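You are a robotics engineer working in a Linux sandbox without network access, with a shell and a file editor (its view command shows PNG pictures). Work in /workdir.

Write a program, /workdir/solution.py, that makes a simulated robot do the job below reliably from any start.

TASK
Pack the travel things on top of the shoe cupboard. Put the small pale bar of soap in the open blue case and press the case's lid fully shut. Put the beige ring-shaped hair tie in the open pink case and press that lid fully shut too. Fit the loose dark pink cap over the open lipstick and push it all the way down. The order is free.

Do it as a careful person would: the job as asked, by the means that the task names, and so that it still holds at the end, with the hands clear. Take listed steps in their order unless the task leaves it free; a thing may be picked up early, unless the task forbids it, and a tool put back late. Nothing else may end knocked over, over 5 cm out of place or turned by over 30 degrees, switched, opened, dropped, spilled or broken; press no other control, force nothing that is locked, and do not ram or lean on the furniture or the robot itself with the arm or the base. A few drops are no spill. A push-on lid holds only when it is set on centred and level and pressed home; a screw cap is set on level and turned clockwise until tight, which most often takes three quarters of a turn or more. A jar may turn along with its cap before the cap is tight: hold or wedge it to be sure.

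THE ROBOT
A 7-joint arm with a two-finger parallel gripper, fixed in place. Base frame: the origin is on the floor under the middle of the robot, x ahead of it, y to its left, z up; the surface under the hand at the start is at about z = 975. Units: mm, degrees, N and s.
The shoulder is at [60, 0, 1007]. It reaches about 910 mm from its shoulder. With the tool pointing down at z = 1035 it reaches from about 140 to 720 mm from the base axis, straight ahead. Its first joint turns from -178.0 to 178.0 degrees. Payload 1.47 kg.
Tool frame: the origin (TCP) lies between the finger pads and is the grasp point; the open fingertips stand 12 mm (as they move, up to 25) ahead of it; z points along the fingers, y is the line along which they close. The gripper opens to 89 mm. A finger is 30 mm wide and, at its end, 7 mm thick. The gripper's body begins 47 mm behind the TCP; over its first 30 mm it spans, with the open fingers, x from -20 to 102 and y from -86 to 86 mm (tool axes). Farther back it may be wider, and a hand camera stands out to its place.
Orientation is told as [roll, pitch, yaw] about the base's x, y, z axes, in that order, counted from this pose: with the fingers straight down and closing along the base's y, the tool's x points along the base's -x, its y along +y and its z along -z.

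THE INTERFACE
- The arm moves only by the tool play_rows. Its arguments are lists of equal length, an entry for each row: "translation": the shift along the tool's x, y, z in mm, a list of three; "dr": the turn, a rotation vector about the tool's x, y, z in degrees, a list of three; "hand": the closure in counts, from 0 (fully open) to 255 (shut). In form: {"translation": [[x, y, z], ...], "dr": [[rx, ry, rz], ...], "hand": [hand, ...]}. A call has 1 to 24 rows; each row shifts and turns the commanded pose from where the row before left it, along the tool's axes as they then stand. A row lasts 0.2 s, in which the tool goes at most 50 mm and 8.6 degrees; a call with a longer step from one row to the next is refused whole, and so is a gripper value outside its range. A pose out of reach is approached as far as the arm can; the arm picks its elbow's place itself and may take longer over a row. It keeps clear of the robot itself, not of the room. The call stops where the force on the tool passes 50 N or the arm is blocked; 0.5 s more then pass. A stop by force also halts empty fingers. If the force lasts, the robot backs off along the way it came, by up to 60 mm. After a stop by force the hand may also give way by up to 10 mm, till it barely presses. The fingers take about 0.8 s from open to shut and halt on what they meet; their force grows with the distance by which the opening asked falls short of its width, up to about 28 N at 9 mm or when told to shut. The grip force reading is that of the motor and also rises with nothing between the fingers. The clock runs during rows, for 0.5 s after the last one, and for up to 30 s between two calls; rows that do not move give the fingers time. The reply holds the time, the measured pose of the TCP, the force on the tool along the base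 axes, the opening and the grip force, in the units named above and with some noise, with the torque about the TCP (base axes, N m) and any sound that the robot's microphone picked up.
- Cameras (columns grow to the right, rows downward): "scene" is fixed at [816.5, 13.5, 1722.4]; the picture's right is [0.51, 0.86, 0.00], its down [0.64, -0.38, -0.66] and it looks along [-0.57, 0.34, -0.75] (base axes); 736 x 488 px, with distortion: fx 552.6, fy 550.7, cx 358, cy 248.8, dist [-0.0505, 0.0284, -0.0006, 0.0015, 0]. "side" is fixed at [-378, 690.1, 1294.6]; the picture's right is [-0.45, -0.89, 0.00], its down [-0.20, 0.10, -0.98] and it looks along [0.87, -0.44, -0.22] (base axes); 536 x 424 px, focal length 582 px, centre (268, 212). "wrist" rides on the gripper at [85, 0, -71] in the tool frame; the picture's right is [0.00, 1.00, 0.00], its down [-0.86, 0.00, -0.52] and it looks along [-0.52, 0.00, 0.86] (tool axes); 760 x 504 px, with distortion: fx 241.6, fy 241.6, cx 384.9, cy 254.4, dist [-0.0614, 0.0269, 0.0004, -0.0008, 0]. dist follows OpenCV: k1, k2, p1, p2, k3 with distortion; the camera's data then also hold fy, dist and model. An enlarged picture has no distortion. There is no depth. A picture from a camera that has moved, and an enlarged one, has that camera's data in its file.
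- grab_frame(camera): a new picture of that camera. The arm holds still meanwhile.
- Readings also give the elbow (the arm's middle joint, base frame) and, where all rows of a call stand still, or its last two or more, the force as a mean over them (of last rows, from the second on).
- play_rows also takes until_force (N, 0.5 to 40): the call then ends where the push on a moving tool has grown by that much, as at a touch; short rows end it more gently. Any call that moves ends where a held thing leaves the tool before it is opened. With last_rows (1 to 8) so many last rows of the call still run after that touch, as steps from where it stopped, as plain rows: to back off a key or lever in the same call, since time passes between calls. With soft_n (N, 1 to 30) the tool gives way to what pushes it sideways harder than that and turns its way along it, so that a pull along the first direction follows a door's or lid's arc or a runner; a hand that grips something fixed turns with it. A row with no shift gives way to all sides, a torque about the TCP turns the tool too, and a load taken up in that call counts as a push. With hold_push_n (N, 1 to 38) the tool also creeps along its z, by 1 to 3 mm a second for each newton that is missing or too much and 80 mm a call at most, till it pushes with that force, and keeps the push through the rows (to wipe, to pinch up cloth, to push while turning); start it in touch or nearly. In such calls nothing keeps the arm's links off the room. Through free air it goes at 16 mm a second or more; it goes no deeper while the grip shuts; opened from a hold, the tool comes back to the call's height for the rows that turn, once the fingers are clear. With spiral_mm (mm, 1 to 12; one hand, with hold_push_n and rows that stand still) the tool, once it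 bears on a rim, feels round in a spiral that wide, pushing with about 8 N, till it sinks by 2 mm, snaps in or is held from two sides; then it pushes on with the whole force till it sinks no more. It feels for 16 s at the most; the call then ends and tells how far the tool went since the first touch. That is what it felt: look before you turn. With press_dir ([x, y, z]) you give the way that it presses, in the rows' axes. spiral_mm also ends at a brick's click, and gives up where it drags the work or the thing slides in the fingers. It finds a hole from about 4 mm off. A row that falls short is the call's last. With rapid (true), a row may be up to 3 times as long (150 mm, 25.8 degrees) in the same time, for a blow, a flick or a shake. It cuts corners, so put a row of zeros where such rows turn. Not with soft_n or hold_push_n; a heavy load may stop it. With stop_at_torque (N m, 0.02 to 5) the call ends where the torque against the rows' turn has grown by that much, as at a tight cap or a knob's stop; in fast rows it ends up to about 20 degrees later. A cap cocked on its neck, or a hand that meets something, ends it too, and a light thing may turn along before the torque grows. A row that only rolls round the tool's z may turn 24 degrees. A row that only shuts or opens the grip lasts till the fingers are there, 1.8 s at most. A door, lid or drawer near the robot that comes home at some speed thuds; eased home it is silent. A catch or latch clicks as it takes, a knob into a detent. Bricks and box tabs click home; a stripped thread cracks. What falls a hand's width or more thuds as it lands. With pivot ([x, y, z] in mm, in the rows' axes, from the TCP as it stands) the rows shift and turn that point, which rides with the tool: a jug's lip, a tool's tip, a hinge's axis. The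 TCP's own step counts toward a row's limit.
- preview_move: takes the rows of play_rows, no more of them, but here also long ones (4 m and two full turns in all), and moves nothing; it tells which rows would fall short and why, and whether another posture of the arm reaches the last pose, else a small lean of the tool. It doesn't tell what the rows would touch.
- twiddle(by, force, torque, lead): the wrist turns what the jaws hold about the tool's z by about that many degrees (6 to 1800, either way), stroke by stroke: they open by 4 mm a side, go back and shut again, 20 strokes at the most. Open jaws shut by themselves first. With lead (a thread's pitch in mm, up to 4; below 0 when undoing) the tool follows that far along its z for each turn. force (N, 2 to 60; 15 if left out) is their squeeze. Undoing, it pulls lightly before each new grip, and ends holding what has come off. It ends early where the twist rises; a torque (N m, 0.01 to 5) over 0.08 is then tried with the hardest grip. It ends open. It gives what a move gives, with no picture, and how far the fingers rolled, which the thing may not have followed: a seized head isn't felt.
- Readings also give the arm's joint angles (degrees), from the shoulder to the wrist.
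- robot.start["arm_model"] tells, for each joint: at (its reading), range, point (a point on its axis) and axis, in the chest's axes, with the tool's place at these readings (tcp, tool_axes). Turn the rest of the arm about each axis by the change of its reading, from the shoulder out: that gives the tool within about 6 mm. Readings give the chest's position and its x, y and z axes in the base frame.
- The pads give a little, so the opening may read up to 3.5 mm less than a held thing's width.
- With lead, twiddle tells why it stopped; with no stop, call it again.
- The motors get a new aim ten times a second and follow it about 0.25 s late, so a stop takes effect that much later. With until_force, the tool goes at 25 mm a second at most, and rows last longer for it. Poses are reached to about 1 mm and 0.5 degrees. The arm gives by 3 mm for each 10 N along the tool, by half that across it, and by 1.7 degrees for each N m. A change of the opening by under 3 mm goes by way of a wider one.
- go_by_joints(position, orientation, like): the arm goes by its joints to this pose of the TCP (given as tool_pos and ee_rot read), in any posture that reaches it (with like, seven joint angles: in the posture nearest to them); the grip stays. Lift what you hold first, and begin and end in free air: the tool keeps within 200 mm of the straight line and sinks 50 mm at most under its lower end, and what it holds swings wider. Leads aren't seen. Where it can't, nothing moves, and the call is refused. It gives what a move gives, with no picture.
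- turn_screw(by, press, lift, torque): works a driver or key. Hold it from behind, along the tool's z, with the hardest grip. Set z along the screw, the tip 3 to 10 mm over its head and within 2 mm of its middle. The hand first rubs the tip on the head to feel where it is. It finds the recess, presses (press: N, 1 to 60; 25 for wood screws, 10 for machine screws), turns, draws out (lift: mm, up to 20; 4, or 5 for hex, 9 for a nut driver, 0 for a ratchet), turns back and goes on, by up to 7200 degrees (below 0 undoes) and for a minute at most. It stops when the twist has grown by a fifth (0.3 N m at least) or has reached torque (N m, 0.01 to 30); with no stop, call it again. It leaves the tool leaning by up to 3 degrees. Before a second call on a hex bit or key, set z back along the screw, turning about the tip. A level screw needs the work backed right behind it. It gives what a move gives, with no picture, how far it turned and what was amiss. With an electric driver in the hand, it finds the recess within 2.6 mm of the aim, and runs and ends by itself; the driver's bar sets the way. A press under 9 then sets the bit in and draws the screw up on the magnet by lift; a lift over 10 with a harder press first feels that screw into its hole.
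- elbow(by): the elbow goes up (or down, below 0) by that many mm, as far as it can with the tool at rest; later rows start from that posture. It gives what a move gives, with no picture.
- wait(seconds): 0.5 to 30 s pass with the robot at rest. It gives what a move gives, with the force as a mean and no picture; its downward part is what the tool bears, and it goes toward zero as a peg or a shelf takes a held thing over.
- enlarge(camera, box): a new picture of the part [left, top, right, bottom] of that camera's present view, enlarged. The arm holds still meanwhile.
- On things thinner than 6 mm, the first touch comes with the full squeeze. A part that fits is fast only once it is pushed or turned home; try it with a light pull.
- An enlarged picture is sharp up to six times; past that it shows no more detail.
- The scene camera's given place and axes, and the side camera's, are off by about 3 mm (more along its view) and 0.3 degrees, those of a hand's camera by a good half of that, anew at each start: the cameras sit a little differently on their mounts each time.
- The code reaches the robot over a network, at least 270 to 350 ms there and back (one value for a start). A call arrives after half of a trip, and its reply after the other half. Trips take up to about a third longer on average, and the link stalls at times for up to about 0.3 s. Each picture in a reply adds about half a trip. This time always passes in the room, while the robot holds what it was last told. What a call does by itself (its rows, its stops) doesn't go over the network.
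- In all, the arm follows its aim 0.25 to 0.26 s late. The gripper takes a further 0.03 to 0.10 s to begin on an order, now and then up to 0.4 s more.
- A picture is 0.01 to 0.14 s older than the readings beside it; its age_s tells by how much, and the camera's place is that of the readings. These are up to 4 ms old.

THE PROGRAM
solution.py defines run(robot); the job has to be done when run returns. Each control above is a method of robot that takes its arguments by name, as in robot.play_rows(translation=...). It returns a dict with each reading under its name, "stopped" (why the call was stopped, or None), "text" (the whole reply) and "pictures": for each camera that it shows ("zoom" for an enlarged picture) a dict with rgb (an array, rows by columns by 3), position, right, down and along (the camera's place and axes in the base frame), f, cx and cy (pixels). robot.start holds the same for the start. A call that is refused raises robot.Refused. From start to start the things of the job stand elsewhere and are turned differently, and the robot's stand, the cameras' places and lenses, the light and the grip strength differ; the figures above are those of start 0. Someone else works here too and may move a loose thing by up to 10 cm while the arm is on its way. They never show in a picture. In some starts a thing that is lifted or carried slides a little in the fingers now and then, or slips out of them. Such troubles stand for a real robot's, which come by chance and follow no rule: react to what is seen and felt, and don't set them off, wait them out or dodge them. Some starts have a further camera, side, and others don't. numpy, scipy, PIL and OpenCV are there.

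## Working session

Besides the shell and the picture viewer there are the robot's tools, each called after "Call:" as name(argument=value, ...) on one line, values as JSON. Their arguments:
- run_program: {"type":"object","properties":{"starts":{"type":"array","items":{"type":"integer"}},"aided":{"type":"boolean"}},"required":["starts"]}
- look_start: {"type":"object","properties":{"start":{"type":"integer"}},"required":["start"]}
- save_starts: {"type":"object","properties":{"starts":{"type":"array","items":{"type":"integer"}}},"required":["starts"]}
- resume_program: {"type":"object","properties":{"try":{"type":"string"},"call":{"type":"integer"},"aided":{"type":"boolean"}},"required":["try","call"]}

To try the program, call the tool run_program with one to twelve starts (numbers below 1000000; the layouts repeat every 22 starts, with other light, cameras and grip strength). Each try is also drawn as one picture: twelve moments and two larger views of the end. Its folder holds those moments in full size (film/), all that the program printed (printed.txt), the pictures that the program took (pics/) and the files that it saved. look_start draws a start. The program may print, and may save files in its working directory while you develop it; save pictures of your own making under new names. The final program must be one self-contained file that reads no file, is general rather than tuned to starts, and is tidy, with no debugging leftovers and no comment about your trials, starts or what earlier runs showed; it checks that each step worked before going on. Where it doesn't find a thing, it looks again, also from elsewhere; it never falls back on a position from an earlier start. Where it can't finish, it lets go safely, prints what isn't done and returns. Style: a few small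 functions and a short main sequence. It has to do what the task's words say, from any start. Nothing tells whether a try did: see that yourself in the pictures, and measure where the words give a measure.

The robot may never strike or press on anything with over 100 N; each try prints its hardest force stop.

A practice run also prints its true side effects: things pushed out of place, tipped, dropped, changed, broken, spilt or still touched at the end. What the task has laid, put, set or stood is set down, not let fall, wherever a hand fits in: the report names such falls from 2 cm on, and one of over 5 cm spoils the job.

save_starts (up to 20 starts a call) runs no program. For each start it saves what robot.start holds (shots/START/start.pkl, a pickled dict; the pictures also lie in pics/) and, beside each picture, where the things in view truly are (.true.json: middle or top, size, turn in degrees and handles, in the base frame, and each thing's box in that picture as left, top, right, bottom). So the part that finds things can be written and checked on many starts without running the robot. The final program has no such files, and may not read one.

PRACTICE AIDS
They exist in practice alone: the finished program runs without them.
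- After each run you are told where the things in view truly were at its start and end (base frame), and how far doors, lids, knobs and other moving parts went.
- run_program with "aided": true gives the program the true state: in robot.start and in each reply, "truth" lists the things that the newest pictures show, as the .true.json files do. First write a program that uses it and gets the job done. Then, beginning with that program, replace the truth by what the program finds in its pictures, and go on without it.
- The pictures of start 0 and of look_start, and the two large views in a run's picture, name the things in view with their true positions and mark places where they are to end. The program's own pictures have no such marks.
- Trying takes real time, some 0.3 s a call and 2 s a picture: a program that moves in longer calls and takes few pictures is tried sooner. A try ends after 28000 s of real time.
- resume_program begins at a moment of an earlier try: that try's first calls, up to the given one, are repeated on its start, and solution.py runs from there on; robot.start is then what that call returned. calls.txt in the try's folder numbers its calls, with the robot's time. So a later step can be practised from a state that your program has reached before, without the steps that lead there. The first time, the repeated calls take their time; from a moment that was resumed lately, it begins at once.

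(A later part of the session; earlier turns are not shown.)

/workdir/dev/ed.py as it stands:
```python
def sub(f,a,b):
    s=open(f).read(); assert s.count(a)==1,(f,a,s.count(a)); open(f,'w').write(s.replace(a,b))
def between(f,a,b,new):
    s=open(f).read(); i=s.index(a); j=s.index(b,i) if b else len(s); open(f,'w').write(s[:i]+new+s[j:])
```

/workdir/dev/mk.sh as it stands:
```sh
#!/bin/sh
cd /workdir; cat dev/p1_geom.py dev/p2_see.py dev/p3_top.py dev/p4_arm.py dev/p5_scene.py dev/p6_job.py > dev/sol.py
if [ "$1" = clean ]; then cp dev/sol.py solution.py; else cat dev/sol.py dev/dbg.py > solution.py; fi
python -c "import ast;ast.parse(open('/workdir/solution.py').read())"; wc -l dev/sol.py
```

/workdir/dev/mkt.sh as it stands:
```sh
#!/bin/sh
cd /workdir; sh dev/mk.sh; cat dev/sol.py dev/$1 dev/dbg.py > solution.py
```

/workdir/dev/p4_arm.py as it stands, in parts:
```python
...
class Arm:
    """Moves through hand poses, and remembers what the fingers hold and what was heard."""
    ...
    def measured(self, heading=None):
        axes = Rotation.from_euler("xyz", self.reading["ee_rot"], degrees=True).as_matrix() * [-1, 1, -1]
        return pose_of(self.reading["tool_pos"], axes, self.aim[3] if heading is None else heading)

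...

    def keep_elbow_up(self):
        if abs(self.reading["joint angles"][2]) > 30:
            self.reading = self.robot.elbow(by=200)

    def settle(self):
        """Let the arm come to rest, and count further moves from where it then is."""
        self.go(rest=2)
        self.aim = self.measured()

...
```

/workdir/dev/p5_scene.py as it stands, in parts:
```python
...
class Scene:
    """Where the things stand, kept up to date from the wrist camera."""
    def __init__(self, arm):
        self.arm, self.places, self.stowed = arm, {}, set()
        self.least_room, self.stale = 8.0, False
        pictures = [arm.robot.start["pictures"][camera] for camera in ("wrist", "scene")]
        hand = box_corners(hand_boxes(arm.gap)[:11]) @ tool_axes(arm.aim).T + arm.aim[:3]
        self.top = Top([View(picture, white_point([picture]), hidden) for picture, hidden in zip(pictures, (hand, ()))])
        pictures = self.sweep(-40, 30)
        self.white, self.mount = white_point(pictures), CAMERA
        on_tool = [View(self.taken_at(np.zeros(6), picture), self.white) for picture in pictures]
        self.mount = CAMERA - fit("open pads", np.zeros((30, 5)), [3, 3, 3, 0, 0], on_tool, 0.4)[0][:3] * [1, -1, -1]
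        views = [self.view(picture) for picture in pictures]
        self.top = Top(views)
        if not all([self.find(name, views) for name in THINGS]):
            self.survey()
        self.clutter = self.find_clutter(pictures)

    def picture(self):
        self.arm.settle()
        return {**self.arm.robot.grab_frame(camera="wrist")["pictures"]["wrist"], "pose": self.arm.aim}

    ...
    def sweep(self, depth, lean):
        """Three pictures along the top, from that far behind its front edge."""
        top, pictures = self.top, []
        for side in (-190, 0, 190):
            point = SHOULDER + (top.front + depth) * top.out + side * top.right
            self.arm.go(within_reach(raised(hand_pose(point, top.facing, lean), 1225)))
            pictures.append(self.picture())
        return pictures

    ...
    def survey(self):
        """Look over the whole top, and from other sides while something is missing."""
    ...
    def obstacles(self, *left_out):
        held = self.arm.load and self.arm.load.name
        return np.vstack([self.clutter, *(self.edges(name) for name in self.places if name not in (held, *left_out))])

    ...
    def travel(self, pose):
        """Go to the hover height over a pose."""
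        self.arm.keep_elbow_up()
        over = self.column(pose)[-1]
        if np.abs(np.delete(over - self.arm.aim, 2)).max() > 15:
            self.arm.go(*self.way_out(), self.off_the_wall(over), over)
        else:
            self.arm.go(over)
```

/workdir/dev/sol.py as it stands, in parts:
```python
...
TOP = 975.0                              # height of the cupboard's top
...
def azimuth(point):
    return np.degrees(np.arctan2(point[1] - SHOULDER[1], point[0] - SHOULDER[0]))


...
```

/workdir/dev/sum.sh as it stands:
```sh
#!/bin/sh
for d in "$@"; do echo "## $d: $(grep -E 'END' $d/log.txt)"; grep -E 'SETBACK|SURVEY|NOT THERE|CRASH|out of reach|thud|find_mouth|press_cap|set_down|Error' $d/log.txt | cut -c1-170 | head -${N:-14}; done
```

```bash
cd /workdir/dev; cat > e1.py <<'E'
from ed import *
f='p4_arm.py'
between(f,'''    def keep_elbow_up''','''    def settle''','''    def unwind(self):
        """Take back the twist that the upper arm gathers over many moves."""
        swing, lift, twist, *forearm = self.reading["joint angles"]
        if abs(twist) > 60:
            self.reading = self.robot.go_by_joints(position=self.reading["tool_pos"], orientation=self.reading["ee_rot"],
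                                                   like=[azimuth(self.aim), lift, 0, *forearm])
            self.aim = self.measured()

''')
f='p5_scene.py'
sub(f,'''        self.arm.keep_elbow_up()
''','')
sub(f,'''            pictures.append(self.picture())
''','''            self.arm.unwind()
            pictures.append(self.picture())
''')
E
python e1.py; cat > t_unw.py <<'E'
def run(robot):
    scene = Scene(Arm(robot))
    scene.survey()
E
sh mkt.sh t_unw.py; grep -n -E 'SURVEY|== ' ../runs/014_start9/log.txt | tail -12
```

```text
997 dev/sol.py
376:280  521.2 == pick hair tie
393:293  552.1 SURVEY
402:302  563.5 == pick hair tie
419:315  591.6 SURVEY
428:324  602.8 == pick hair tie
445:337  633.9 SURVEY
454:346  646.0 == pick hair tie
471:359  673.9 SURVEY
480:368  687.2 == pick hair tie
497:381  715.8 SURVEY
506:390  727.1 == pick hair tie
523:403  757.2 SURVEY
```

Call:
resume_program(try="014_start9", call=195, aided=true)

```text
start 9: the program ran to its end; ended at 383 s after 12 calls; force stops 0; side effects: none; picture: runs/016_start9/film.png
truly, at the start (base frame, mm): guest soap middle [358.0, 237.0, 984.0], turned -120.0 degrees; travel soap case top [456.0, 175.0, 978.0], turned 120.0 degrees; travel soap case lid middle [421.0, 155.0, 1047.0], turned to 100.0 degrees (shut 0.0, open 140.0); hair tie middle [390.0, 525.0, 978.0], turned -142.0 degrees; travel soap case top [244.0, 398.0, 978.0], turned 11.0 degrees; travel soap case lid middle [236.0, 438.0, 1047.0], turned to 100.0 degrees (shut 0.0, open 140.0); lipstick middle [397.0, 392.0, 1008.0], turned 142.0 degrees; travel soap case middle [244.0, 398.0, 993.0], turned 11.0 degrees; lipstick cap middle [409.0, 468.0, 996.0], turned -135.0 degrees; travel soap case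 middle [456.0, 175.0, 993.0], turned 120.0 degrees; leather shoe middle [175.0, 617.0, 1009.0], turned 45.0 degrees
truly, at the end (base frame, mm): guest soap middle [454.0, 176.0, 988.0], turned 119.0 degrees; travel soap case top [456.0, 175.0, 978.0], turned 120.0 degrees; travel soap case lid middle [457.0, 175.0, 1014.0], turned to -0.0 degrees (shut 0.0, open 140.0); hair tie middle [390.0, 525.0, 978.0], turned -140.0 degrees; travel soap case top [244.0, 398.0, 978.0], turned 11.0 degrees; travel soap case lid middle [236.0, 438.0, 1047.0], turned to 100.0 degrees (shut 0.0, open 140.0); lipstick middle [397.0, 394.0, 1008.0], turned 142.0 degrees; travel soap case middle [456.0, 175.0, 993.0], turned 120.0 degrees; lipstick cap middle [397.0, 394.0, 1026.0], turned -133.0 degrees; travel soap case middle [244.0, 398.0, 993.0], turned 11.0 degrees
truly, parts that move: travel soap case lid turns from 0 (shut) to 140 (open) degrees: 100 at the start, -0 to 100 on the way, -0 at the end; travel soap case lid turns from 0 (shut) to 140 (open) degrees: 100 at the start, 100 to 100 on the way, 100 at the end
ution.py", line 610, in column
    return [within_reach(raised(pose, z)) for z in np.linspace(pose[2], max(pose[2], self.hover()), 6)]
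                                                                                     ~~~~~~~~~~^^
  File "solution.py", line 594, in hover
    return self.obstacles()[:, 2].max() + 60
           ~~~~~~~~~~~~~~^^
  File "solution.py", line 590, in obstacles
    return np.vstack([self.clutter, *(self.edges(name) for name in self.places if name not in (held, *left_out))])
                      ^^^^^^^^^^^^
AttributeError: 'Scene' object has no attribute 'clutter'
```

```bash
cd /workdir/dev; grep ' j ' ../runs/016_start9/log.txt | cut -c1-200; cat > e1.py <<'E'
from ed import *
f='p5_scene.py'
sub(f,'''        self.least_room, self.stale = 8.0, False
''','''        self.least_room, self.stale, self.clutter = 8.0, False, np.empty((0, 3))
''')
sub(f,'self.obstacles()[:, 2].max() + 60','self.obstacles()[:, 2].max(initial=TOP + 70) + 60')
E
python e1.py; sh mk.sh
```

```text
  1  374.1     . 7  [142.9, 345.0, 1225.2] F [-1.1, 0.1, 0.9] g 89.00 0.00 j 125 -40 -18 115 61 
  2  375.3     . 2  [143.2, 344.9, 1225.0] F [0.0, -0.1, -0.5] g 89.00 0.10 j 125 -40 -18 114 61 
  4  377.7     . 5  [276.2, 207.6, 1225.7] F [0.0, 0.1, 1.1] g 89.00 0.20 j 118 -65 -21 120 44 
  5  378.9     . 2  [275.9, 208.0, 1226.2] F [0.3, -1.1, 0.0] g 89.00 0.20 j 118 -65 -21 120 44 
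  7  381.3     . 5  [407.2, 70.9, 1224.6] F [0.0, -0.1, 0.1] g 89.00 0.00 j 113 -78 -28 111 21 
  8  382.5     . 2  [406.8, 71.4, 1224.8] F [0.8, 1.4, -0.3] g 89.00 0.10 j 113 -78 -28 112 21 
997 dev/sol.py
```

```bash
cd /workdir/dev; cat > e1.py <<'E'
from ed import *
f='p4_arm.py'
between(f,'''    def unwind''','''    def settle''','''    def raise_elbow(self):
        """Take back the sideways swing that the elbow gathers over many moves."""
        if abs(self.reading["joint angles"][0] - azimuth(self.aim)) > 30:
            self.reading = self.robot.elbow(by=300)

''')
f='p5_scene.py'
sub(f,'self.arm.unwind()','self.arm.raise_elbow()')
E
python e1.py; sh mkt.sh t_unw.py
```

```text
994 dev/sol.py
```

Call:
resume_program(try="014_start9", call=195, aided=true)

```text
start 9: the program ran to its end; ended at 500 s after 81 calls; force stops 0; side effects: none; picture: runs/017_start9/film.png
truly, at the start (base frame, mm): guest soap middle [358.0, 237.0, 984.0], turned -120.0 degrees; travel soap case top [456.0, 175.0, 978.0], turned 120.0 degrees; travel soap case lid middle [421.0, 155.0, 1047.0], turned to 100.0 degrees (shut 0.0, open 140.0); hair tie middle [390.0, 525.0, 978.0], turned -142.0 degrees; travel soap case top [244.0, 398.0, 978.0], turned 11.0 degrees; travel soap case lid middle [236.0, 438.0, 1047.0], turned to 100.0 degrees (shut 0.0, open 140.0); lipstick middle [397.0, 392.0, 1008.0], turned 142.0 degrees; travel soap case middle [244.0, 398.0, 993.0], turned 11.0 degrees; lipstick cap middle [409.0, 468.0, 996.0], turned -135.0 degrees; travel soap case middle [456.0, 175.0, 993.0], turned 120.0 degrees; leather shoe middle [175.0, 617.0, 1009.0], turned 45.0 degrees
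truly, at the end (base frame, mm): travel soap case top [456.0, 175.0, 978.0], turned 120.0 degrees; travel soap case lid middle [457.0, 175.0, 1014.0], turned to -0.0 degrees (shut 0.0, open 140.0); hair tie middle [390.0, 525.0, 978.0], turned -140.0 degrees; travel soap case top [244.0, 398.0, 978.0], turned 11.0 degrees; travel soap case lid middle [236.0, 438.0, 1047.0], turned to 100.0 degrees (shut 0.0, open 140.0); lipstick middle [397.0, 394.0, 1008.0], turned 142.0 degrees; travel soap case middle [456.0, 175.0, 993.0], turned 120.0 degrees; lipstick cap middle [397.0, 394.0, 1026.0], turned -133.0 degrees; travel soap case middle [244.0, 398.0, 993.0], turned 11.0 degrees
truly, parts that move: travel soap case lid turns from 0 (shut) to 140 (open) degrees: 100 at the start, -0 to 100 on the way, -0 at the end; travel soap case lid turns from 0 (shut) to 140 (open) degrees: 100 at the start, 100 to 100 on the way, 100 at the end
```

```bash
cd /workdir/dev; grep -E ' j |SETB|CRASH' ../runs/017_start9/log.txt | cut -c1-150; sh mk.sh
```

```text
  1  374.1     . 7  [142.1, 344.5, 1225.3] F [-1.2, 0.0, 0.8] g 89.00 0.00 j 125 -40 -18 114 61 
  2  375.4     . 0 {'by': 300} [142.6, 345.0, 1225.0] F [0.1, -0.1, -0.5] g 89.00 0.00 j 114 -38 -13 115 57 elbow !! out of reach, approached as far a
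  3  376.7     . 2  [142.7, 345.0, 1225.0] F [0.2, -0.3, 0.8] g 89.00 0.10 j 114 -38 -13 115 57 
  5  379.3     . 5  [276.3, 208.3, 1226.1] F [0.3, -1.0, 0.0] g 89.00 0.10 j 108 -62 -20 122 39 
  6  381.0     . 0 {'by': 300} [275.9, 208.8, 1226.2] F [-0.3, -0.3, -0.6] g 89.00 0.00 j 68 -53 -10 124 15 elbow !! out of reach, approached as far a
  7  382.2     . 2  [275.8, 208.6, 1226.3] F [-0.2, -0.2, 0.1] g 89.00 0.10 j 68 -53 -10 124 15 
  9  384.6     . 5  [408.5, 71.6, 1224.2] F [1.2, -0.1, 0.4] g 89.00 0.00 j 69 -54 -33 116 -6 
 10  386.6     . 0 {'by': 300} [408.3, 72.1, 1223.9] F [1.1, -0.4, 0.2] g 89.00 0.00 j 9 -37 -6 117 -41 elbow !! out of reach, approached as far as th
 11  387.9     . 2  [408.2, 71.8, 1224.1] F [0.4, -0.3, -0.2] g 89.00 0.10 j 9 -37 -6 117 -41 
 13  394.2     . 5  [408.6, 72.9, 1224.4] F [-0.3, -0.1, -0.8] g 89.00 0.10 j 9 -16 2 90 -33 
 14  398.0     . 11  [262.2, 470.9, 1224.7] F [-0.4, 0.0, -1.4] g 89.00 0.10 j 25 -1 45 80 24 
 15  399.1     . 0 {'by': 300} [262.1, 470.9, 1224.8] F [0.6, 0.1, -0.4] g 89.00 0.00 j 25 -1 45 80 24 elbow !! out of reach, approached as far as the
 16  401.1     . 2  [261.0, 471.6, 1224.8] F [0.7, -0.3, 0.5] g 89.00 0.10 j 25 -1 45 80 24 
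 18  403.5     . 5  [395.8, 336.0, 1226.7] F [0.2, 0.6, -0.3] g 89.00 0.00 j 14 -10 26 89 -4 
 19  404.6     . 0 {'by': 300} [395.7, 336.3, 1226.2] F [-0.4, 1.0, 0.0] g 89.00 0.00 j 14 -10 26 89 -4 elbow !! out of reach, approached as far as th
 20  405.9     . 2  [395.7, 336.3, 1226.2] F [0.1, -0.2, 0.2] g 89.00 0.10 j 14 -10 26 89 -4 
 22  408.2     . 5  [531.1, 201.1, 1225.7] F [0.6, -0.5, -0.7] g 89.00 0.00 j 6 0 14 79 -26 
 23  409.5     . 2  [530.8, 200.9, 1225.4] F [1.2, -0.6, 0.8] g 89.00 0.20 j 6 0 14 79 -25 
 25  415.6     . 3  [531.3, 200.8, 1225.4] F [-0.3, 0.1, -0.1] g 89.00 0.10 j 14 21 16 46 -19 
 26  418.7     . 11  [141.7, 351.1, 1223.1] F [0.0, -0.1, -0.1] g 89.00 0.00 j 22 -52 33 116 8 
 27  420.4     . 0 {'by': 300} [142.0, 351.3, 1222.9] F [0.3, -0.4, -1.1] g 89.00 0.10 j 63 -39 16 117 33 elbow !! out of reach, approached as far as 
 28  421.6     . 2  [141.9, 351.2, 1223.1] F [0.2, 0.4, -0.3] g 89.00 0.10 j 62 -39 16 117 33 
 30  424.2     . 5  [277.6, 217.0, 1225.3] F [0.1, 0.1, 0.0] g 89.00 0.10 j 62 -51 -8 125 10 
 31  425.4     . 2  [277.4, 217.4, 1225.3] F [-0.6, -0.3, -0.3] g 89.00 0.00 j 62 -51 -7 125 10 
 33  427.9     . 5  [409.1, 81.4, 1226.8] F [0.0, 0.4, 0.6] g 89.00 0.00 j 63 -50 -31 116 -11 
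 34  429.5     . 0 {'by': 300} [409.1, 81.5, 1226.3] F [-0.3, 0.4, -0.2] g 89.00 0.10 j 28 -39 -16 117 -31 elbow !! out of reach, approached as far as
 35  430.8     . 2  [408.9, 81.5, 1226.6] F [0.2, 0.0, 1.0] g 89.00 0.00 j 28 -39 -16 116 -31 
 37  434.2     . 5  [409.5, 80.8, 1225.8] F [0.5, 0.4, 0.5] g 89.00 0.00 j 29 -15 -12 89 -29 
 38  437.5     . 12  [302.7, 511.6, 1226.2] F [-0.7, 0.4, 0.6] g 89.00 0.00 j 52 20 18 52 23 
 39  438.7     . 2  [302.9, 511.2, 1225.9] F [-0.4, 0.0, -0.4] g 89.00 0.00 j 52 19 18 52 22 
 41  441.1     . 5  [439.1, 378.7, 1225.3] F [-0.1, -0.1, -0.6] g 89.00 0.00 j 37 20 13 48 2 
 42  442.4     . 2  [438.8, 379.1, 1225.2] F [0.7, -0.9, 0.2] g 89.00 0.00 j 37 20 13 48 2 
 44  444.8     . 5  [572.9, 245.1, 1222.6] F [0.4, 0.3, -0.1] g 89.00 0.00 j 22 20 7 51 -18 
 45  446.1     . 2  [572.8, 244.9, 1222.7] F [-0.3, 0.4, 0.3] g 89.00 0.10 j 22 20 7 51 -18 
 47  448.8     . 1  [572.6, 244.1, 1222.5] F [-0.3, 0.6, 0.3] g 89.00 0.10 j 21 21 7 50 -18 
 48  451.6     . 10  [262.4, 469.9, 1223.3] F [0.1, 0.2, -0.2] g 89.00 0.10 j 42 0 28 80 25 
 49  452.8     . 2  [262.3, 469.8, 1223.8] F [0.4, 0.1, 0.0] g 89.00 0.00 j 42 -1 28 80 25 
 51  455.2     . 5  [394.3, 335.5, 1225.0] F [0.6, -0.6, 0.6] g 89.00 0.10 j 31 -10 12 90 -2 
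 52  456.5     . 2  [394.3, 335.7, 1225.0] F [0.4, -0.3, 0.0] g 89.00 0.00 j 31 -10 12 90 -2 
 54  459.6     . 5  [530.8, 203.7, 1225.8] F [-0.1, -0.5, 0.0] g 89.00 0.10 j 21 0 -1 79 -24 
 55  461.6     . 2  [532.0, 202.6, 1225.9] F [1.1, 0.5, -0.6] g 89.00 0.00 j 21 0 -1 79 -25 
 57  466.9     . 3  [530.9, 201.7, 1224.4] F [0.3, 0.6, 0.1] g 89.00 0.10 j 23 18 0 50 -22 
 58  470.7     . 11  [141.5, 350.5, 1226.9] F [-0.1, 0.0, -0.2] g 89.00 0.10 j 40 -44 26 116 19 
 59  472.1     . 0 {'by': 300} [141.4, 350.7, 1226.6] F [-0.4, 0.2, 0.2] g 89.00 0.00 j 57 -39 18 116 29 elbow !! out of reach, approached as far as t
 60  474.2     . 2  [139.7, 350.6, 1226.5] F [-0.4, -0.3, 0.0] g 89.00 0.00 j 57 -40 18 116 29 
 62  476.6     . 5  [275.3, 213.8, 1224.8] F [-0.3, 0.0, 0.6] g 89.00 0.10 j 57 -51 -5 125 7 
 63  477.8     . 2  [275.2, 213.9, 1224.4] F [0.7, -0.7, -0.9] g 89.00 0.10 j 57 -51 -5 125 8 
 65  480.2     . 5  [410.8, 81.6, 1223.7] F [0.9, 1.2, 0.1] g 89.00 0.00 j 58 -48 -30 116 -14 
 66  482.0     . 0 {'by': 300} [410.0, 81.7, 1224.1] F [0.2, 0.3, 0.0] g 89.00 0.00 j 12 -37 -7 116 -40 elbow !! out of reach, approached as far as th
 67  483.3     . 2  [409.9, 81.6, 1224.3] F [0.5, 0.1, 0.0] g 89.00 0.00 j 12 -37 -7 116 -40 
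 69  487.0     . 5  [410.2, 81.8, 1225.5] F [0.0, -0.2, -0.6] g 89.00 0.10 j 12 -15 1 90 -32 
 70  490.3     . 12  [306.1, 513.0, 1227.5] F [-0.8, 0.6, 0.7] g 89.00 0.00 j 44 22 33 50 25 
 71  491.6     . 2  [305.8, 513.0, 1226.7] F [0.0, -0.3, 0.4] g 89.00 0.00 j 44 22 33 50 25 
 73  494.0     . 5  [437.8, 378.3, 1225.6] F [0.5, 0.1, 0.5] g 89.00 0.20 j 29 21 27 48 5 
 74  495.3     . 2  [437.8, 378.3, 1225.3] F [-0.2, 0.3, 0.2] g 89.00 0.00 j 29 21 27 48 5 
 76  497.9     . 5  [572.4, 245.0, 1223.4] F [-0.3, 0.1, 0.0] g 89.00 0.00 j 13 20 21 51 -16 
 77  499.2     . 2  [572.1, 245.2, 1223.8] F [-0.1, -0.5, 0.6] g 89.00 0.00 j 13 20 21 51 -16 
994 dev/sol.py
```

```bash
cd /workdir; sh dev/mk.sh; grep -c 'def run' solution.py
```

```text
994 dev/sol.py
2
```

Call:
run_program(starts=[0,1,5,18,19,20,21,44,45,46,47,48], aided=true)

```text
start 0: the program ran to its end; ended at 216 s after 109 calls; force stops 0; side effects: none; picture: runs/018_start0/film.png
truly, at the start (base frame, mm): guest soap middle [370.0, 388.0, 984.0], turned 180.0 degrees; travel soap case top [559.0, 255.0, 978.0], turned -122.0 degrees; travel soap case lid middle [594.0, 234.0, 1047.0], turned to 100.0 degrees (shut 0.0, open 140.0); hair tie middle [286.0, 577.0, 978.0], turned -135.0 degrees; travel soap case top [232.0, 430.0, 978.0], turned 143.0 degrees; travel soap case lid middle [207.0, 398.0, 1047.0], turned to 100.0 degrees (shut 0.0, open 140.0); lipstick middle [372.0, 286.0, 1008.0], turned 68.0 degrees; travel soap case middle [232.0, 430.0, 993.0], turned 143.0 degrees; lipstick cap middle [356.0, 520.0, 996.0], turned -135.0 degrees; travel soap case middle [559.0, 255.0, 993.0], turned -122.0 degrees
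truly, at the end (base frame, mm): guest soap middle [559.0, 255.0, 988.0], turned -123.0 degrees; travel soap case top [559.0, 256.0, 978.0], turned -122.0 degrees; travel soap case lid middle [559.0, 256.0, 1014.0], turned to -0.0 degrees (shut 0.0, open 140.0); hair tie middle [230.0, 432.0, 982.0], turned 136.0 degrees; travel soap case top [233.0, 432.0, 978.0], turned 142.0 degrees; travel soap case lid middle [233.0, 432.0, 1014.0], turned to -0.0 degrees (shut 0.0, open 140.0); lipstick middle [375.0, 285.0, 1008.0], turned 69.0 degrees; lipstick cap middle [375.0, 285.0, 1026.0], turned -146.0 degrees; travel soap case middle [559.0, 256.0, 993.0], turned -122.0 degrees; travel soap case middle [233.0, 432.0, 993.0], turned 142.0 degrees
truly, parts that move: travel soap case lid turns from 0 (shut) to 140 (open) degrees: 100 at the start, 11.6 to 100 on the way, 11.6 at the end; travel soap case lid turns from 0 (shut) to 140 (open) degrees: 100 at the start, 100 to 100 on the way, 100 at the end; travel soap case lid turns from 0 (shut) to 140 (open) degrees: -0 at the start, -0 to -0 on the way, -0 at the end; travel soap case lid turns from 0 (shut) to 140 (open) degrees: 100 at the start, 100 to 100 on the way, 100 at the end; travel soap case lid turns from 0 (shut) to 140 (open) degrees: 10.2 at the start, 10.2 to 10.2 on the way, 10.2 at the end; travel soap case lid turns from 0 (shut) to 140 (open) degrees: -0 at the start, -0 to -0 on the way, -0 at the end

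start 1: the program ran to its end; ended at 199 s after 105 calls; force stops 0; side effects: none; picture: runs/018_start1/film.png
truly, at the start (base frame, mm): guest soap middle [563.0, 333.0, 984.0], turned 6.0 degrees; travel soap case top [541.0, 163.0, 978.0], turned 163.0 degrees; travel soap case lid middle [529.0, 125.0, 1047.0], turned to 100.0 degrees (shut 0.0, open 140.0); hair tie middle [474.0, 320.0, 978.0], turned -46.0 degrees; travel soap case top [318.0, 356.0, 978.0], turned 39.0 degrees; travel soap case lid middle [293.0, 388.0, 1047.0], turned to 100.0 degrees (shut 0.0, open 140.0); lipstick middle [444.0, 273.0, 1008.0], turned -165.0 degrees; travel soap case middle [318.0, 356.0, 993.0], turned 39.0 degrees; travel soap case middle [541.0, 163.0, 993.0], turned 163.0 degrees
truly, at the end (base frame, mm): guest soap middle [541.0, 163.0, 988.0], turned -18.0 degrees; travel soap case top [541.0, 164.0, 978.0], turned 163.0 degrees; travel soap case lid middle [541.0, 164.0, 1014.0], turned to -0.0 degrees (shut 0.0, open 140.0); hair tie middle [320.0, 357.0, 982.0], turned -171.0 degrees; travel soap case top [320.0, 356.0, 978.0], turned 39.0 degrees; travel soap case lid middle [320.0, 356.0, 1014.0], turned to -0.0 degrees (shut 0.0, open 140.0); lipstick middle [444.0, 273.0, 1008.0], turned -165.0 degrees; lipstick cap middle [444.0, 273.0, 1026.0], turned -130.0 degrees; travel soap case middle [541.0, 164.0, 993.0], turned 163.0 degrees; travel soap case middle [320.0, 356.0, 993.0], turned 39.0 degrees; leather shoe middle [290.0, 573.0, 1009.0], turned 45.0 degrees
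truly, parts that move: travel soap case lid turns from 0 (shut) to 140 (open) degrees: 100 at the start, -0 to 100 on the way, -0 at the end; travel soap case lid turns from 0 (shut) to 140 (open) degrees: 100 at the start, 100 to 100 on the way, 100 at the end; travel soap case lid turns from 0 (shut) to 140 (open) degrees: 11.7 at the start, 11.7 to 11.7 on the way, 11.7 at the end; travel soap case lid turns from 0 (shut) to 140 (open) degrees: -0 at the start, -0 to -0 on the way, -0 at the end; travel soap case lid turns from 0 (shut) to 140 (open) degrees: -0 at the start, -0 to -0 on the way, -0 at the end

start 5: the program ran to its end; ended at 235 s after 112 calls; force stops 0; side effects: none; picture: runs/018_start5/film.png
truly, at the start (base frame, mm): guest soap middle [532.0, 422.0, 984.0], turned -160.0 degrees; travel soap case top [357.0, 257.0, 978.0], turned -1.0 degrees; travel soap case lid middle [358.0, 297.0, 1047.0], turned to 100.0 degrees (shut 0.0, open 140.0); hair tie middle [394.0, 499.0, 978.0], turned 162.0 degrees; travel soap case top [254.0, 446.0, 978.0], turned 83.0 degrees; travel soap case lid middle [213.0, 451.0, 1047.0], turned to 100.0 degrees (shut 0.0, open 140.0); lipstick middle [548.0, 278.0, 1008.0], turned 150.0 degrees; travel soap case middle [254.0, 446.0, 993.0], turned 83.0 degrees; travel soap case middle [357.0, 257.0, 993.0], turned -1.0 degrees
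truly, at the end (base frame, mm): guest soap middle [357.0, 258.0, 988.0], turned -91.0 degrees; travel soap case top [357.0, 257.0, 978.0], turned -1.0 degrees; travel soap case lid middle [357.0, 257.0, 1014.0], turned to -0.0 degrees (shut 0.0, open 140.0); hair tie middle [253.0, 447.0, 982.0], turned 155.0 degrees; travel soap case top [255.0, 447.0, 978.0], turned 83.0 degrees; travel soap case lid middle [255.0, 447.0, 1014.0], turned to -0.0 degrees (shut 0.0, open 140.0); lipstick middle [547.0, 280.0, 1008.0], turned 150.0 degrees; lipstick cap middle [547.0, 280.0, 1026.0], turned -147.0 degrees; travel soap case middle [357.0, 257.0, 993.0], turned -1.0 degrees; travel soap case middle [255.0, 447.0, 993.0], turned 83.0 degrees
truly, parts that move: travel soap case lid turns from 0 (shut) to 140 (open) degrees: 100 at the start, -0 to 100 on the way, -0 at the end; travel soap case lid turns from 0 (shut) to 140 (open) degrees: 100 at the start, 100 to 100 on the way, 100 at the end; travel soap case lid turns from 0 (shut) to 140 (open) degrees: 12.3 at the start, 12.3 to 12.3 on the way, 12.3 at the end; travel soap case lid turns from 0 (shut) to 140 (open) degrees: -0 at the start, -0 to -0 on the way, -0 at the end

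start 18: the program ran to its end; ended at 240 s after 119 calls; force stops 0; side effects: none; picture: runs/018_start18/film.png
truly, at the start (base frame, mm): guest soap middle [493.0, 118.0, 984.0], turned 138.0 degrees; travel soap case top [601.0, 286.0, 978.0], turned 62.0 degrees; travel soap case lid middle [565.0, 305.0, 1047.0], turned to 100.0 degrees (shut 0.0, open 140.0); hair tie middle [344.0, 446.0, 978.0], turned 95.0 degrees; travel soap case top [448.0, 257.0, 978.0], turned 140.0 degrees; travel soap case lid middle [421.0, 226.0, 1047.0], turned to 100.0 degrees (shut 0.0, open 140.0); lipstick middle [413.0, 515.0, 1008.0], turned 179.0 degrees; travel soap case middle [448.0, 257.0, 993.0], turned 140.0 degrees; travel soap case middle [601.0, 286.0, 993.0], turned 62.0 degrees
truly, at the end (base frame, mm): guest soap middle [599.0, 286.0, 988.0], turned 62.0 degrees; travel soap case top [601.0, 286.0, 978.0], turned 62.0 degrees; travel soap case lid middle [601.0, 286.0, 1014.0], turned to -0.0 degrees (shut 0.0, open 140.0); hair tie middle [450.0, 257.0, 982.0], turned 166.0 degrees; travel soap case top [449.0, 259.0, 978.0], turned 140.0 degrees; travel soap case lid middle [449.0, 259.0, 1014.0], turned to -0.0 degrees (shut 0.0, open 140.0); lipstick middle [413.0, 514.0, 1008.0], turned 178.0 degrees; lipstick cap middle [413.0, 514.0, 1026.0], turned -142.0 degrees; leather shoe middle [271.0, 596.0, 1009.0], turned 45.0 degrees; travel soap case middle [449.0, 259.0, 993.0], turned 140.0 degrees; travel soap case middle [601.0, 286.0, 993.0], turned 62.0 degrees; canvas shoe middle [150.0, 716.0, 1009.0], turned 45.0 degrees
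truly, parts that move: travel soap case lid turns from 0 (shut) to 140 (open) degrees: 100 at the start, -0 to 100 on the way, -0 at the end; travel soap case lid turns from 0 (shut) to 140 (open) degrees: 100 at the start, 100 to 100 on the way, 100 at the end; travel soap case lid turns from 0 (shut) to 140 (open) degrees: 100 at the start, 100 to 100 on the way, 100 at the end; travel soap case lid turns from 0 (shut) to 140 (open) degrees: 13.1 at the start, -0 to 13.1 on the way, -0 at the end

start 19: the program ran to its end; ended at 233 s after 120 calls; force stops 0; side effects: none; picture: runs/018_start19/film.png
truly, at the start (base frame, mm): guest soap middle [479.0, 279.0, 984.0], turned -104.0 degrees; travel soap case top [573.0, 125.0, 978.0], turned 132.0 degrees; travel soap case lid middle [542.0, 98.0, 1047.0], turned to 100.0 degrees (shut 0.0, open 140.0); hair tie middle [501.0, 195.0, 978.0], turned 93.0 degrees; travel soap case top [419.0, 144.0, 978.0], turned 119.0 degrees; travel soap case lid middle [384.0, 124.0, 1047.0], turned to 100.0 degrees (shut 0.0, open 140.0); lipstick middle [431.0, 409.0, 1008.0], turned 72.0 degrees; travel soap case middle [419.0, 144.0, 993.0], turned 119.0 degrees
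truly, at the end (base frame, mm): guest soap middle [573.0, 123.0, 988.0], turned -49.0 degrees; travel soap case top [573.0, 125.0, 978.0], turned 132.0 degrees; travel soap case lid middle [573.0, 125.0, 1014.0], turned to -0.0 degrees (shut 0.0, open 140.0); hair tie middle [421.0, 146.0, 982.0], turned 146.0 degrees; travel soap case lid middle [422.0, 145.0, 1014.0], turned to -0.0 degrees (shut 0.0, open 140.0); lipstick middle [431.0, 411.0, 1008.0], turned 72.0 degrees; lipstick cap middle [431.0, 411.0, 1026.0], turned -95.0 degrees; leather shoe middle [234.0, 487.0, 1009.0], turned 45.0 degrees; travel soap case middle [422.0, 145.0, 993.0], turned 120.0 degrees; travel soap case middle [573.0, 125.0, 993.0], turned 132.0 degrees; canvas shoe middle [114.0, 608.0, 1009.0], turned 45.0 degrees
truly, parts that move: travel soap case lid turns from 0 (shut) to 140 (open) degrees: 100 at the start, -0 to 100 on the way, -0 at the end; travel soap case lid turns from 0 (shut) to 140 (open) degrees: 100 at the start, 100 to 100 on the way, 100 at the end; travel soap case lid turns from 0 (shut) to 140 (open) degrees: 12.4 at the start, -0 to 12.4 on the way, -0 at the end

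start 20: the program ran to its end; ended at 216 s after 109 calls; force stops 0; side effects: none; picture: runs/018_start20/film.png
truly, at the start (base frame, mm): guest soap middle [489.0, 314.0, 984.0], turned 125.0 degrees; travel soap case top [339.0, 267.0, 978.0], turned 46.0 degrees; travel soap case lid middle [310.0, 296.0, 1047.0], turned to 100.0 degrees (shut 0.0, open 140.0); hair tie middle [382.0, 543.0, 978.0], turned -68.0 degrees; travel soap case top [286.0, 467.0, 978.0], turned -77.0 degrees; travel soap case lid middle [326.0, 477.0, 1047.0], turned to 100.0 degrees (shut 0.0, open 140.0); lipstick middle [409.0, 215.0, 1008.0], turned -160.0 degrees; travel soap case middle [339.0, 267.0, 993.0], turned 46.0 degrees; travel soap case middle [286.0, 467.0, 993.0], turned -77.0 degrees; lipstick cap middle [431.0, 446.0, 996.0], turned -135.0 degrees; leather shoe middle [197.0, 595.0, 1009.0], turned 45.0 degrees
truly, at the end (base frame, mm): guest soap middle [340.0, 269.0, 988.0], turned 46.0 degrees; travel soap case top [340.0, 267.0, 978.0], turned 46.0 degrees; travel soap case lid middle [340.0, 267.0, 1014.0], turned to -0.0 degrees (shut 0.0, open 140.0); hair tie middle [286.0, 468.0, 982.0], turned -47.0 degrees; travel soap case top [285.0, 467.0, 978.0], turned -77.0 degrees; travel soap case lid middle [284.0, 467.0, 1014.0], turned to -0.0 degrees (shut 0.0, open 140.0); lipstick middle [409.0, 215.0, 1008.0], turned -160.0 degrees; lipstick cap middle [409.0, 215.0, 1026.0], turned -145.0 degrees; travel soap case middle [340.0, 267.0, 993.0], turned 46.0 degrees; travel soap case middle [285.0, 467.0, 993.0], turned -77.0 degrees; leather shoe middle [197.0, 595.0, 1009.0], turned 45.0 degrees
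truly, parts that move: travel soap case lid turns from 0 (shut) to 140 (open) degrees: 100 at the start, -0 to 100 on the way, -0 at the end; travel soap case lid turns from 0 (shut) to 140 (open) degrees: 100 at the start, 100 to 100 on the way, 100 at the end; travel soap case lid turns from 0 (shut) to 140 (open) degrees: -0 at the start, -0 to -0 on the way, -0 at the end; travel soap case lid turns from 0 (shut) to 140 (open) degrees: 12.1 at the start, -0 to 12.1 on the way, -0 at the end

start 21: the program ran to its end; ended at 204 s after 109 calls; force stops 0; side effects: none; picture: runs/018_start21/film.png
truly, at the start (base frame, mm): guest soap middle [642.0, 144.0, 984.0], turned 136.0 degrees; travel soap case lid middle [575.0, 22.0, 1047.0], turned to 100.0 degrees (shut 0.0, open 140.0); hair tie middle [662.0, 226.0, 978.0], turned -174.0 degrees; travel soap case top [370.0, 256.0, 978.0], turned -177.0 degrees; travel soap case lid middle [372.0, 215.0, 1047.0], turned to 100.0 degrees (shut 0.0, open 140.0); lipstick middle [445.0, 430.0, 1008.0], turned -87.0 degrees; travel soap case middle [370.0, 256.0, 993.0], turned -177.0 degrees; lipstick cap middle [556.0, 321.0, 996.0], turned -135.0 degrees; leather shoe middle [322.0, 470.0, 1009.0], turned 45.0 degrees; travel soap case middle [577.0, 62.0, 993.0], turned 177.0 degrees; canvas shoe middle [202.0, 590.0, 1009.0], turned 45.0 degrees
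truly, at the end (base frame, mm): guest soap middle [578.0, 64.0, 988.0], turned 177.0 degrees; travel soap case top [577.0, 62.0, 978.0], turned 177.0 degrees; travel soap case lid middle [577.0, 63.0, 1014.0], turned to -0.0 degrees (shut 0.0, open 140.0); hair tie middle [371.0, 259.0, 982.0], turned -170.0 degrees; travel soap case top [370.0, 259.0, 978.0], turned -177.0 degrees; travel soap case lid middle [370.0, 259.0, 1014.0], turned to -0.0 degrees (shut 0.0, open 140.0); lipstick middle [442.0, 434.0, 1008.0], turned -86.0 degrees; lipstick cap middle [442.0, 434.0, 1026.0], turned -119.0 degrees; leather shoe middle [322.0, 470.0, 1009.0], turned 45.0 degrees; travel soap case middle [370.0, 259.0, 993.0], turned -177.0 degrees; canvas shoe middle [202.0, 590.0, 1009.0], turned 45.0 degrees; travel soap case middle [577.0, 62.0, 993.0], turned 177.0 degrees
truly, parts that move: travel soap case lid turns from 0 (shut) to 140 (open) degrees: 100 at the start, 11.3 to 100 on the way, 11.3 at the end; travel soap case lid turns from 0 (shut) to 140 (open) degrees: 100 at the start, 100 to 100 on the way, 100 at the end; travel soap case lid turns from 0 (shut) to 140 (open) degrees: -0 at the start, -0 to -0 on the way, -0 at the end; travel soap case lid turns from 0 (shut) to 140 (open) degrees: 10.4 at the start, 10.4 to 10.4 on the way, 10.4 at the end; travel soap case lid turns from 0 (shut) to 140 (open) degrees: -0 at the start, -0 to -0 on the way, -0 at the end

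start 44: the program ran to its end; ended at 227 s after 116 calls; force stops 0; side effects: none; picture: runs/018_start44/film.png
truly, at the start (base frame, mm): guest soap middle [370.0, 388.0, 984.0], turned 180.0 degrees; travel soap case top [559.0, 255.0, 978.0], turned -122.0 degrees; travel soap case lid middle [594.0, 234.0, 1047.0], turned to 100.0 degrees (shut 0.0, open 140.0); hair tie middle [286.0, 577.0, 978.0], turned -135.0 degrees; travel soap case top [232.0, 430.0, 978.0], turned 143.0 degrees; travel soap case lid middle [207.0, 398.0, 1047.0], turned to 100.0 degrees (shut 0.0, open 140.0); lipstick middle [372.0, 286.0, 1008.0], turned 68.0 degrees; travel soap case middle [559.0, 255.0, 993.0], turned -122.0 degrees; travel soap case middle [232.0, 430.0, 993.0], turned 143.0 degrees
truly, at the end (base frame, mm): guest soap middle [560.0, 254.0, 988.0], turned 58.0 degrees; travel soap case top [559.0, 255.0, 978.0], turned -122.0 degrees; travel soap case lid middle [559.0, 255.0, 1014.0], turned to -0.0 degrees (shut 0.0, open 140.0); hair tie middle [232.0, 430.0, 982.0], turned -54.0 degrees; travel soap case top [233.0, 431.0, 978.0], turned 142.0 degrees; travel soap case lid middle [233.0, 431.0, 1014.0], turned to -0.0 degrees (shut 0.0, open 140.0); lipstick middle [373.0, 287.0, 1008.0], turned 68.0 degrees; lipstick cap middle [373.0, 287.0, 1026.0], turned -145.0 degrees; travel soap case middle [559.0, 255.0, 993.0], turned -122.0 degrees; travel soap case middle [233.0, 431.0, 993.0], turned 142.0 degrees
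truly, parts that move: travel soap case lid turns from 0 (shut) to 140 (open) degrees: 100 at the start, -0 to 100 on the way, -0 at the end; travel soap case lid turns from 0 (shut) to 140 (open) degrees: 100 at the start, 100 to 100 on the way, 100 at the end; travel soap case lid turns from 0 (shut) to 140 (open) degrees: 11.7 at the start, -0 to 11.7 on the way, -0 at the end

start 45: the program ran to its end; ended at 209 s after 104 calls; force stops 0; side effects: none; picture: runs/018_start45/film.png
truly, at the start (base frame, mm): guest soap middle [563.0, 333.0, 984.0], turned 6.0 degrees; travel soap case top [541.0, 163.0, 978.0], turned 163.0 degrees; travel soap case lid middle [529.0, 125.0, 1047.0], turned to 100.0 degrees (shut 0.0, open 140.0); hair tie middle [474.0, 320.0, 978.0], turned -46.0 degrees; travel soap case top [318.0, 356.0, 978.0], turned 39.0 degrees; travel soap case lid middle [293.0, 388.0, 1047.0], turned to 100.0 degrees (shut 0.0, open 140.0); lipstick middle [444.0, 273.0, 1008.0], turned -165.0 degrees; travel soap case middle [541.0, 163.0, 993.0], turned 163.0 degrees; travel soap case middle [318.0, 356.0, 993.0], turned 39.0 degrees
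truly, at the end (base frame, mm): guest soap middle [541.0, 163.0, 988.0], turned 3.0 degrees; travel soap case top [541.0, 164.0, 978.0], turned 163.0 degrees; travel soap case lid middle [542.0, 164.0, 1014.0], turned to -0.0 degrees (shut 0.0, open 140.0); hair tie middle [321.0, 357.0, 982.0], turned -172.0 degrees; travel soap case top [320.0, 357.0, 978.0], turned 38.0 degrees; travel soap case lid middle [320.0, 356.0, 1014.0], turned to -0.0 degrees (shut 0.0, open 140.0); lipstick middle [444.0, 275.0, 1008.0], turned -165.0 degrees; lipstick cap middle [444.0, 275.0, 1026.0], turned -124.0 degrees; travel soap case middle [320.0, 357.0, 993.0], turned 38.0 degrees; travel soap case middle [541.0, 164.0, 993.0], turned 163.0 degrees; leather shoe middle [290.0, 573.0, 1009.0], turned 45.0 degrees
truly, parts that move: travel soap case lid turns from 0 (shut) to 140 (open) degrees: 100 at the start, -0 to 100 on the way, -0 at the end; travel soap case lid turns from 0 (shut) to 140 (open) degrees: 100 at the start, 100 to 100 on the way, 100 at the end; travel soap case lid turns from 0 (shut) to 140 (open) degrees: 11 at the start, 11 to 11 on the way, 11 at the end; travel soap case lid turns from 0 (shut) to 140 (open) degrees: -0 at the start, -0 to -0 on the way, -0 at the end; travel soap case lid turns from 0 (shut) to 140 (open) degrees: -0 at the start, -0 to -0 on the way, -0 at the end

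start 46: the program ran to its end; ended at 214 s after 110 calls; force stops 0; side effects: none; picture: runs/018_start46/film.png
truly, at the start (base frame, mm): guest soap middle [594.0, 184.0, 984.0], turned -154.0 degrees; travel soap case top [489.0, 105.0, 978.0], turned -146.0 degrees; travel soap case lid middle [511.0, 72.0, 1047.0], turned to 100.0 degrees (shut 0.0, open 140.0); hair tie middle [433.0, 300.0, 978.0], turned 120.0 degrees; travel soap case top [251.0, 296.0, 978.0], turned 146.0 degrees; travel soap case lid middle [228.0, 263.0, 1047.0], turned to 100.0 degrees (shut 0.0, open 140.0); lipstick middle [332.0, 315.0, 1008.0], turned 87.0 degrees; travel soap case middle [251.0, 296.0, 993.0], turned 146.0 degrees; lipstick cap middle [421.0, 436.0, 996.0], turned -135.0 degrees; travel soap case middle [489.0, 105.0, 993.0], turned -146.0 degrees; leather shoe middle [188.0, 584.0, 1009.0], turned 45.0 degrees
truly, at the end (base frame, mm): guest soap middle [489.0, 106.0, 988.0], turned -146.0 degrees; travel soap case top [489.0, 106.0, 978.0], turned -146.0 degrees; travel soap case lid middle [489.0, 106.0, 1014.0], turned to -0.0 degrees (shut 0.0, open 140.0); hair tie middle [250.0, 297.0, 982.0], turned 56.0 degrees; travel soap case top [252.0, 298.0, 978.0], turned 146.0 degrees; travel soap case lid middle [252.0, 298.0, 1014.0], turned to -0.0 degrees (shut 0.0, open 140.0); lipstick middle [335.0, 316.0, 1008.0], turned 86.0 degrees; lipstick cap middle [335.0, 316.0, 1026.0], turned -128.0 degrees; travel soap case middle [252.0, 298.0, 993.0], turned 146.0 degrees; travel soap case middle [489.0, 106.0, 993.0], turned -146.0 degrees; leather shoe middle [188.0, 584.0, 1009.0], turned 45.0 degrees
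truly, parts that move: travel soap case lid turns from 0 (shut) to 140 (open) degrees: 100 at the start, -0 to 100 on the way, -0 at the end; travel soap case lid turns from 0 (shut) to 140 (open) degrees: 100 at the start, 100 to 100 on the way, 100 at the end; travel soap case lid turns from 0 (shut) to 140 (open) degrees: 100 at the start, 100 to 100 on the way, 100 at the end; travel soap case lid turns from 0 (shut) to 140 (open) degrees: 11.3 at the start, -0 to 11.3 on the way, -0 at the end

start 47: the program ran to its end; ended at 240 s after 111 calls; force stops 0; side effects: none; picture: runs/018_start47/film.png
truly, at the start (base frame, mm): guest soap middle [503.0, 448.0, 984.0], turned 72.0 degrees; travel soap case top [526.0, 175.0, 978.0], turned -143.0 degrees; travel soap case lid middle [551.0, 143.0, 1047.0], turned to 100.0 degrees (shut 0.0, open 140.0); hair tie middle [276.0, 429.0, 978.0], turned -53.0 degrees; travel soap case top [441.0, 343.0, 978.0], turned 90.0 degrees; travel soap case lid middle [400.0, 343.0, 1047.0], turned to 100.0 degrees (shut 0.0, open 140.0); lipstick middle [310.0, 354.0, 1008.0], turned -118.0 degrees; travel soap case middle [441.0, 343.0, 993.0], turned 90.0 degrees; travel soap case middle [526.0, 175.0, 993.0], turned -143.0 degrees
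truly, at the end (base frame, mm): guest soap middle [528.0, 176.0, 988.0], turned -53.0 degrees; travel soap case top [527.0, 177.0, 978.0], turned -142.0 degrees; travel soap case lid middle [527.0, 177.0, 1014.0], turned to -0.0 degrees (shut 0.0, open 140.0); hair tie middle [441.0, 345.0, 982.0], turned -104.0 degrees; travel soap case top [442.0, 343.0, 978.0], turned 90.0 degrees; travel soap case lid middle [442.0, 343.0, 1014.0], turned to -0.0 degrees (shut 0.0, open 140.0); lipstick middle [310.0, 355.0, 1008.0], turned -119.0 degrees; travel soap case middle [527.0, 177.0, 993.0], turned -142.0 degrees; travel soap case middle [442.0, 343.0, 993.0], turned 90.0 degrees; lipstick cap middle [310.0, 355.0, 1026.0], turned -148.0 degrees
truly, parts that move: travel soap case lid turns from 0 (shut) to 140 (open) degrees: 100 at the start, 12.9 to 100 on the way, 12.9 at the end; travel soap case lid turns from 0 (shut) to 140 (open) degrees: 100 at the start, 100 to 100 on the way, 100 at the end; travel soap case lid turns from 0 (shut) to 140 (open) degrees: 100 at the start, 100 to 100 on the way, 100 at the end; travel soap case lid turns from 0 (shut) to 140 (open) degrees: 12.2 at the start, 12.2 to 12.2 on the way, 12.2 at the end; travel soap case lid turns from 0 (shut) to 140 (open) degrees: -0 at the start, -0 to -0 on the way, -0 at the end; travel soap case lid turns from 0 (shut) to 140 (open) degrees: -0 at the start, -0 to -0 on the way, -0 at the end
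there is no room for the hand at the soap

start 48: the program ran to its end; ended at 211 s after 105 calls; force stops 0; side effects: none; picture: runs/018_start48/film.png
truly, at the start (base frame, mm): guest soap middle [680.0, 156.0, 984.0], turned -80.0 degrees; travel soap case top [483.0, 212.0, 978.0], turned 37.0 degrees; travel soap case lid middle [458.0, 244.0, 1047.0], turned to 100.0 degrees (shut 0.0, open 140.0); hair tie middle [526.0, 511.0, 978.0], turned -177.0 degrees; travel soap case top [396.0, 354.0, 978.0], turned 132.0 degrees; travel soap case lid middle [365.0, 327.0, 1047.0], turned to 100.0 degrees (shut 0.0, open 140.0); lipstick middle [468.0, 293.0, 1008.0], turned -91.0 degrees; travel soap case middle [396.0, 354.0, 993.0], turned 132.0 degrees; travel soap case middle [483.0, 212.0, 993.0], turned 37.0 degrees
truly, at the end (base frame, mm): guest soap middle [483.0, 211.0, 988.0], turned -143.0 degrees; travel soap case top [483.0, 212.0, 978.0], turned 37.0 degrees; travel soap case lid middle [483.0, 212.0, 1014.0], turned to -0.0 degrees (shut 0.0, open 140.0); hair tie middle [393.0, 353.0, 982.0], turned -21.0 degrees; travel soap case top [396.0, 354.0, 978.0], turned 131.0 degrees; travel soap case lid middle [396.0, 355.0, 1014.0], turned to -0.0 degrees (shut 0.0, open 140.0); lipstick middle [466.0, 294.0, 1008.0], turned -89.0 degrees; lipstick cap middle [466.0, 294.0, 1026.0], turned -141.0 degrees; travel soap case middle [483.0, 212.0, 993.0], turned 37.0 degrees; travel soap case middle [396.0, 354.0, 993.0], turned 131.0 degrees; leather shoe middle [239.0, 623.0, 1009.0], turned 45.0 degrees
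truly, parts that move: travel soap case lid turns from 0 (shut) to 140 (open) degrees: 100 at the start, 11.6 to 100 on the way, 11.6 at the end; travel soap case lid turns from 0 (shut) to 140 (open) degrees: 100 at the start, 100 to 100 on the way, 100 at the end; travel soap case lid turns from 0 (shut) to 140 (open) degrees: -0 at the start, -0 to -0 on the way, -0 at the end; travel soap case lid turns from 0 (shut) to 140 (open) degrees: 10.8 at the start, -0 to 10.8 on the way, -0 at the end
```

```bash
cd /workdir; sh dev/mk.sh clean; cp solution.py dev/good_018.py; sh dev/mk.sh; sh dev/sum.sh runs/018_* | grep -v elbow; grep -h 'spiral_mm' runs/018_*/log.txt | sed 's/.*first touch://' | cut -c1-40 | tr '\n' ' '; grep -h -E 'fit' runs/01[58]_*/log.txt | grep -v old | awk '/err/{for(i=1;i<=NF;i++) if($i=="err" && $(i+1)>4) print}' | grep -v ' 90.0\]' | cut -c1-120 | head -30
```

```text
994 dev/sol.py
994 dev/sol.py
## runs/018_start0: 109  216.1 END real 393
## runs/018_start1: 105  199.0 END real 350
## runs/018_start18: 119  239.4 END real 428
 18   36.6 NOT THERE
## runs/018_start19: 120  232.6 END real 425
 20   41.5 NOT THERE
## runs/018_start20: 109  215.4 END real 402
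## runs/018_start21: 109  203.4 END real 377
## runs/018_start44: 116  226.4 END real 406
 19   37.0 NOT THERE
## runs/018_start45: 104  208.3 END real 371
## runs/018_start46: 110  214.2 END real 386
## runs/018_start47: 111  239.5 END real 433
 11   17.7 SETBACK approach there is no room for the hand at the soap
## runs/018_start48: 105  210.4 END real 392
## runs/018_start5: 112  234.9 END real 415
 [2.1, -1.1, -0.9] heard: snap stopped i  [0.9, 1.0, -0.9] heard: snap stopped in  [-0.4, -3.1, -14.3] heard: snap stopped  [0.9, 0.2, -0.8] heard: snap stopped in  [0.5, -0.1, -0.7] heard: snap stopped i  [-2.7, 2.6, -0.8] heard: snap stopped i  [0.9, 1.2, -0.8] heard: snap stopped in  [0.8, 2.2, -0.8] heard: snap stopped in  [2.4, -1.2, -14.3] heard: snap stopped   [-0.8, 2.6, -14.2] heard: snap stopped   [-3.5, 1.3, -0.9] heard: snap stopped i  [-1.7, 2.4, -0.9] heard: snap stopped i  16   31.5   fit soap 1 0.04 [353.9, 214.7, 975.0, 239.9, 0.0] err 56.3 -0
 17   33.8   fit soap 1 0.00 [711.1, 284.8, 975.0, 96.0, 0.0] err 80.5 -0
109  212.9   fit soap 1 0.42 [536.0, 185.8, 975.0, 189.6, 0.0] err 4.4 1
 83  171.2   fit cap 1 0.45 [427.7, 437.6, 975.0, -22.9, 0.0] err 4.4 0
 22   42.5   fit blue case 1 0.53 [602.9, 215.7, 975.0, -18.0, 100.0] err 11.4 -180
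 41   73.5   fit soap 1 0.53 [589.3, 216.0, 975.0, 252.0, 0.0] err 4.8 0
 35   69.7   fit lipstick 1 0.00 [357.7, 359.9, 975.0, 64.0, 0.0] err 129.0 0
 18   36.6   fit soap 1 0.07 [491.7, 124.6, 975.0, 150.2, 0.0] err 77.2 6
 20   41.5   fit soap 1 0.08 [488.3, 267.7, 975.0, 265.5, 0.0] err 49.6 7
 36   67.9   fit soap 1 0.56 [574.0, 61.0, 975.0, 176.9, 0.0] err 4.3 -0
 19   37.0   fit soap 1 0.11 [380.2, 383.4, 975.0, 179.5, 0.0] err 76.4 -8
 35   68.5   fit lipstick 1 0.00 [356.4, 358.8, 975.0, 64.0, 0.0] err 129.5 0
```

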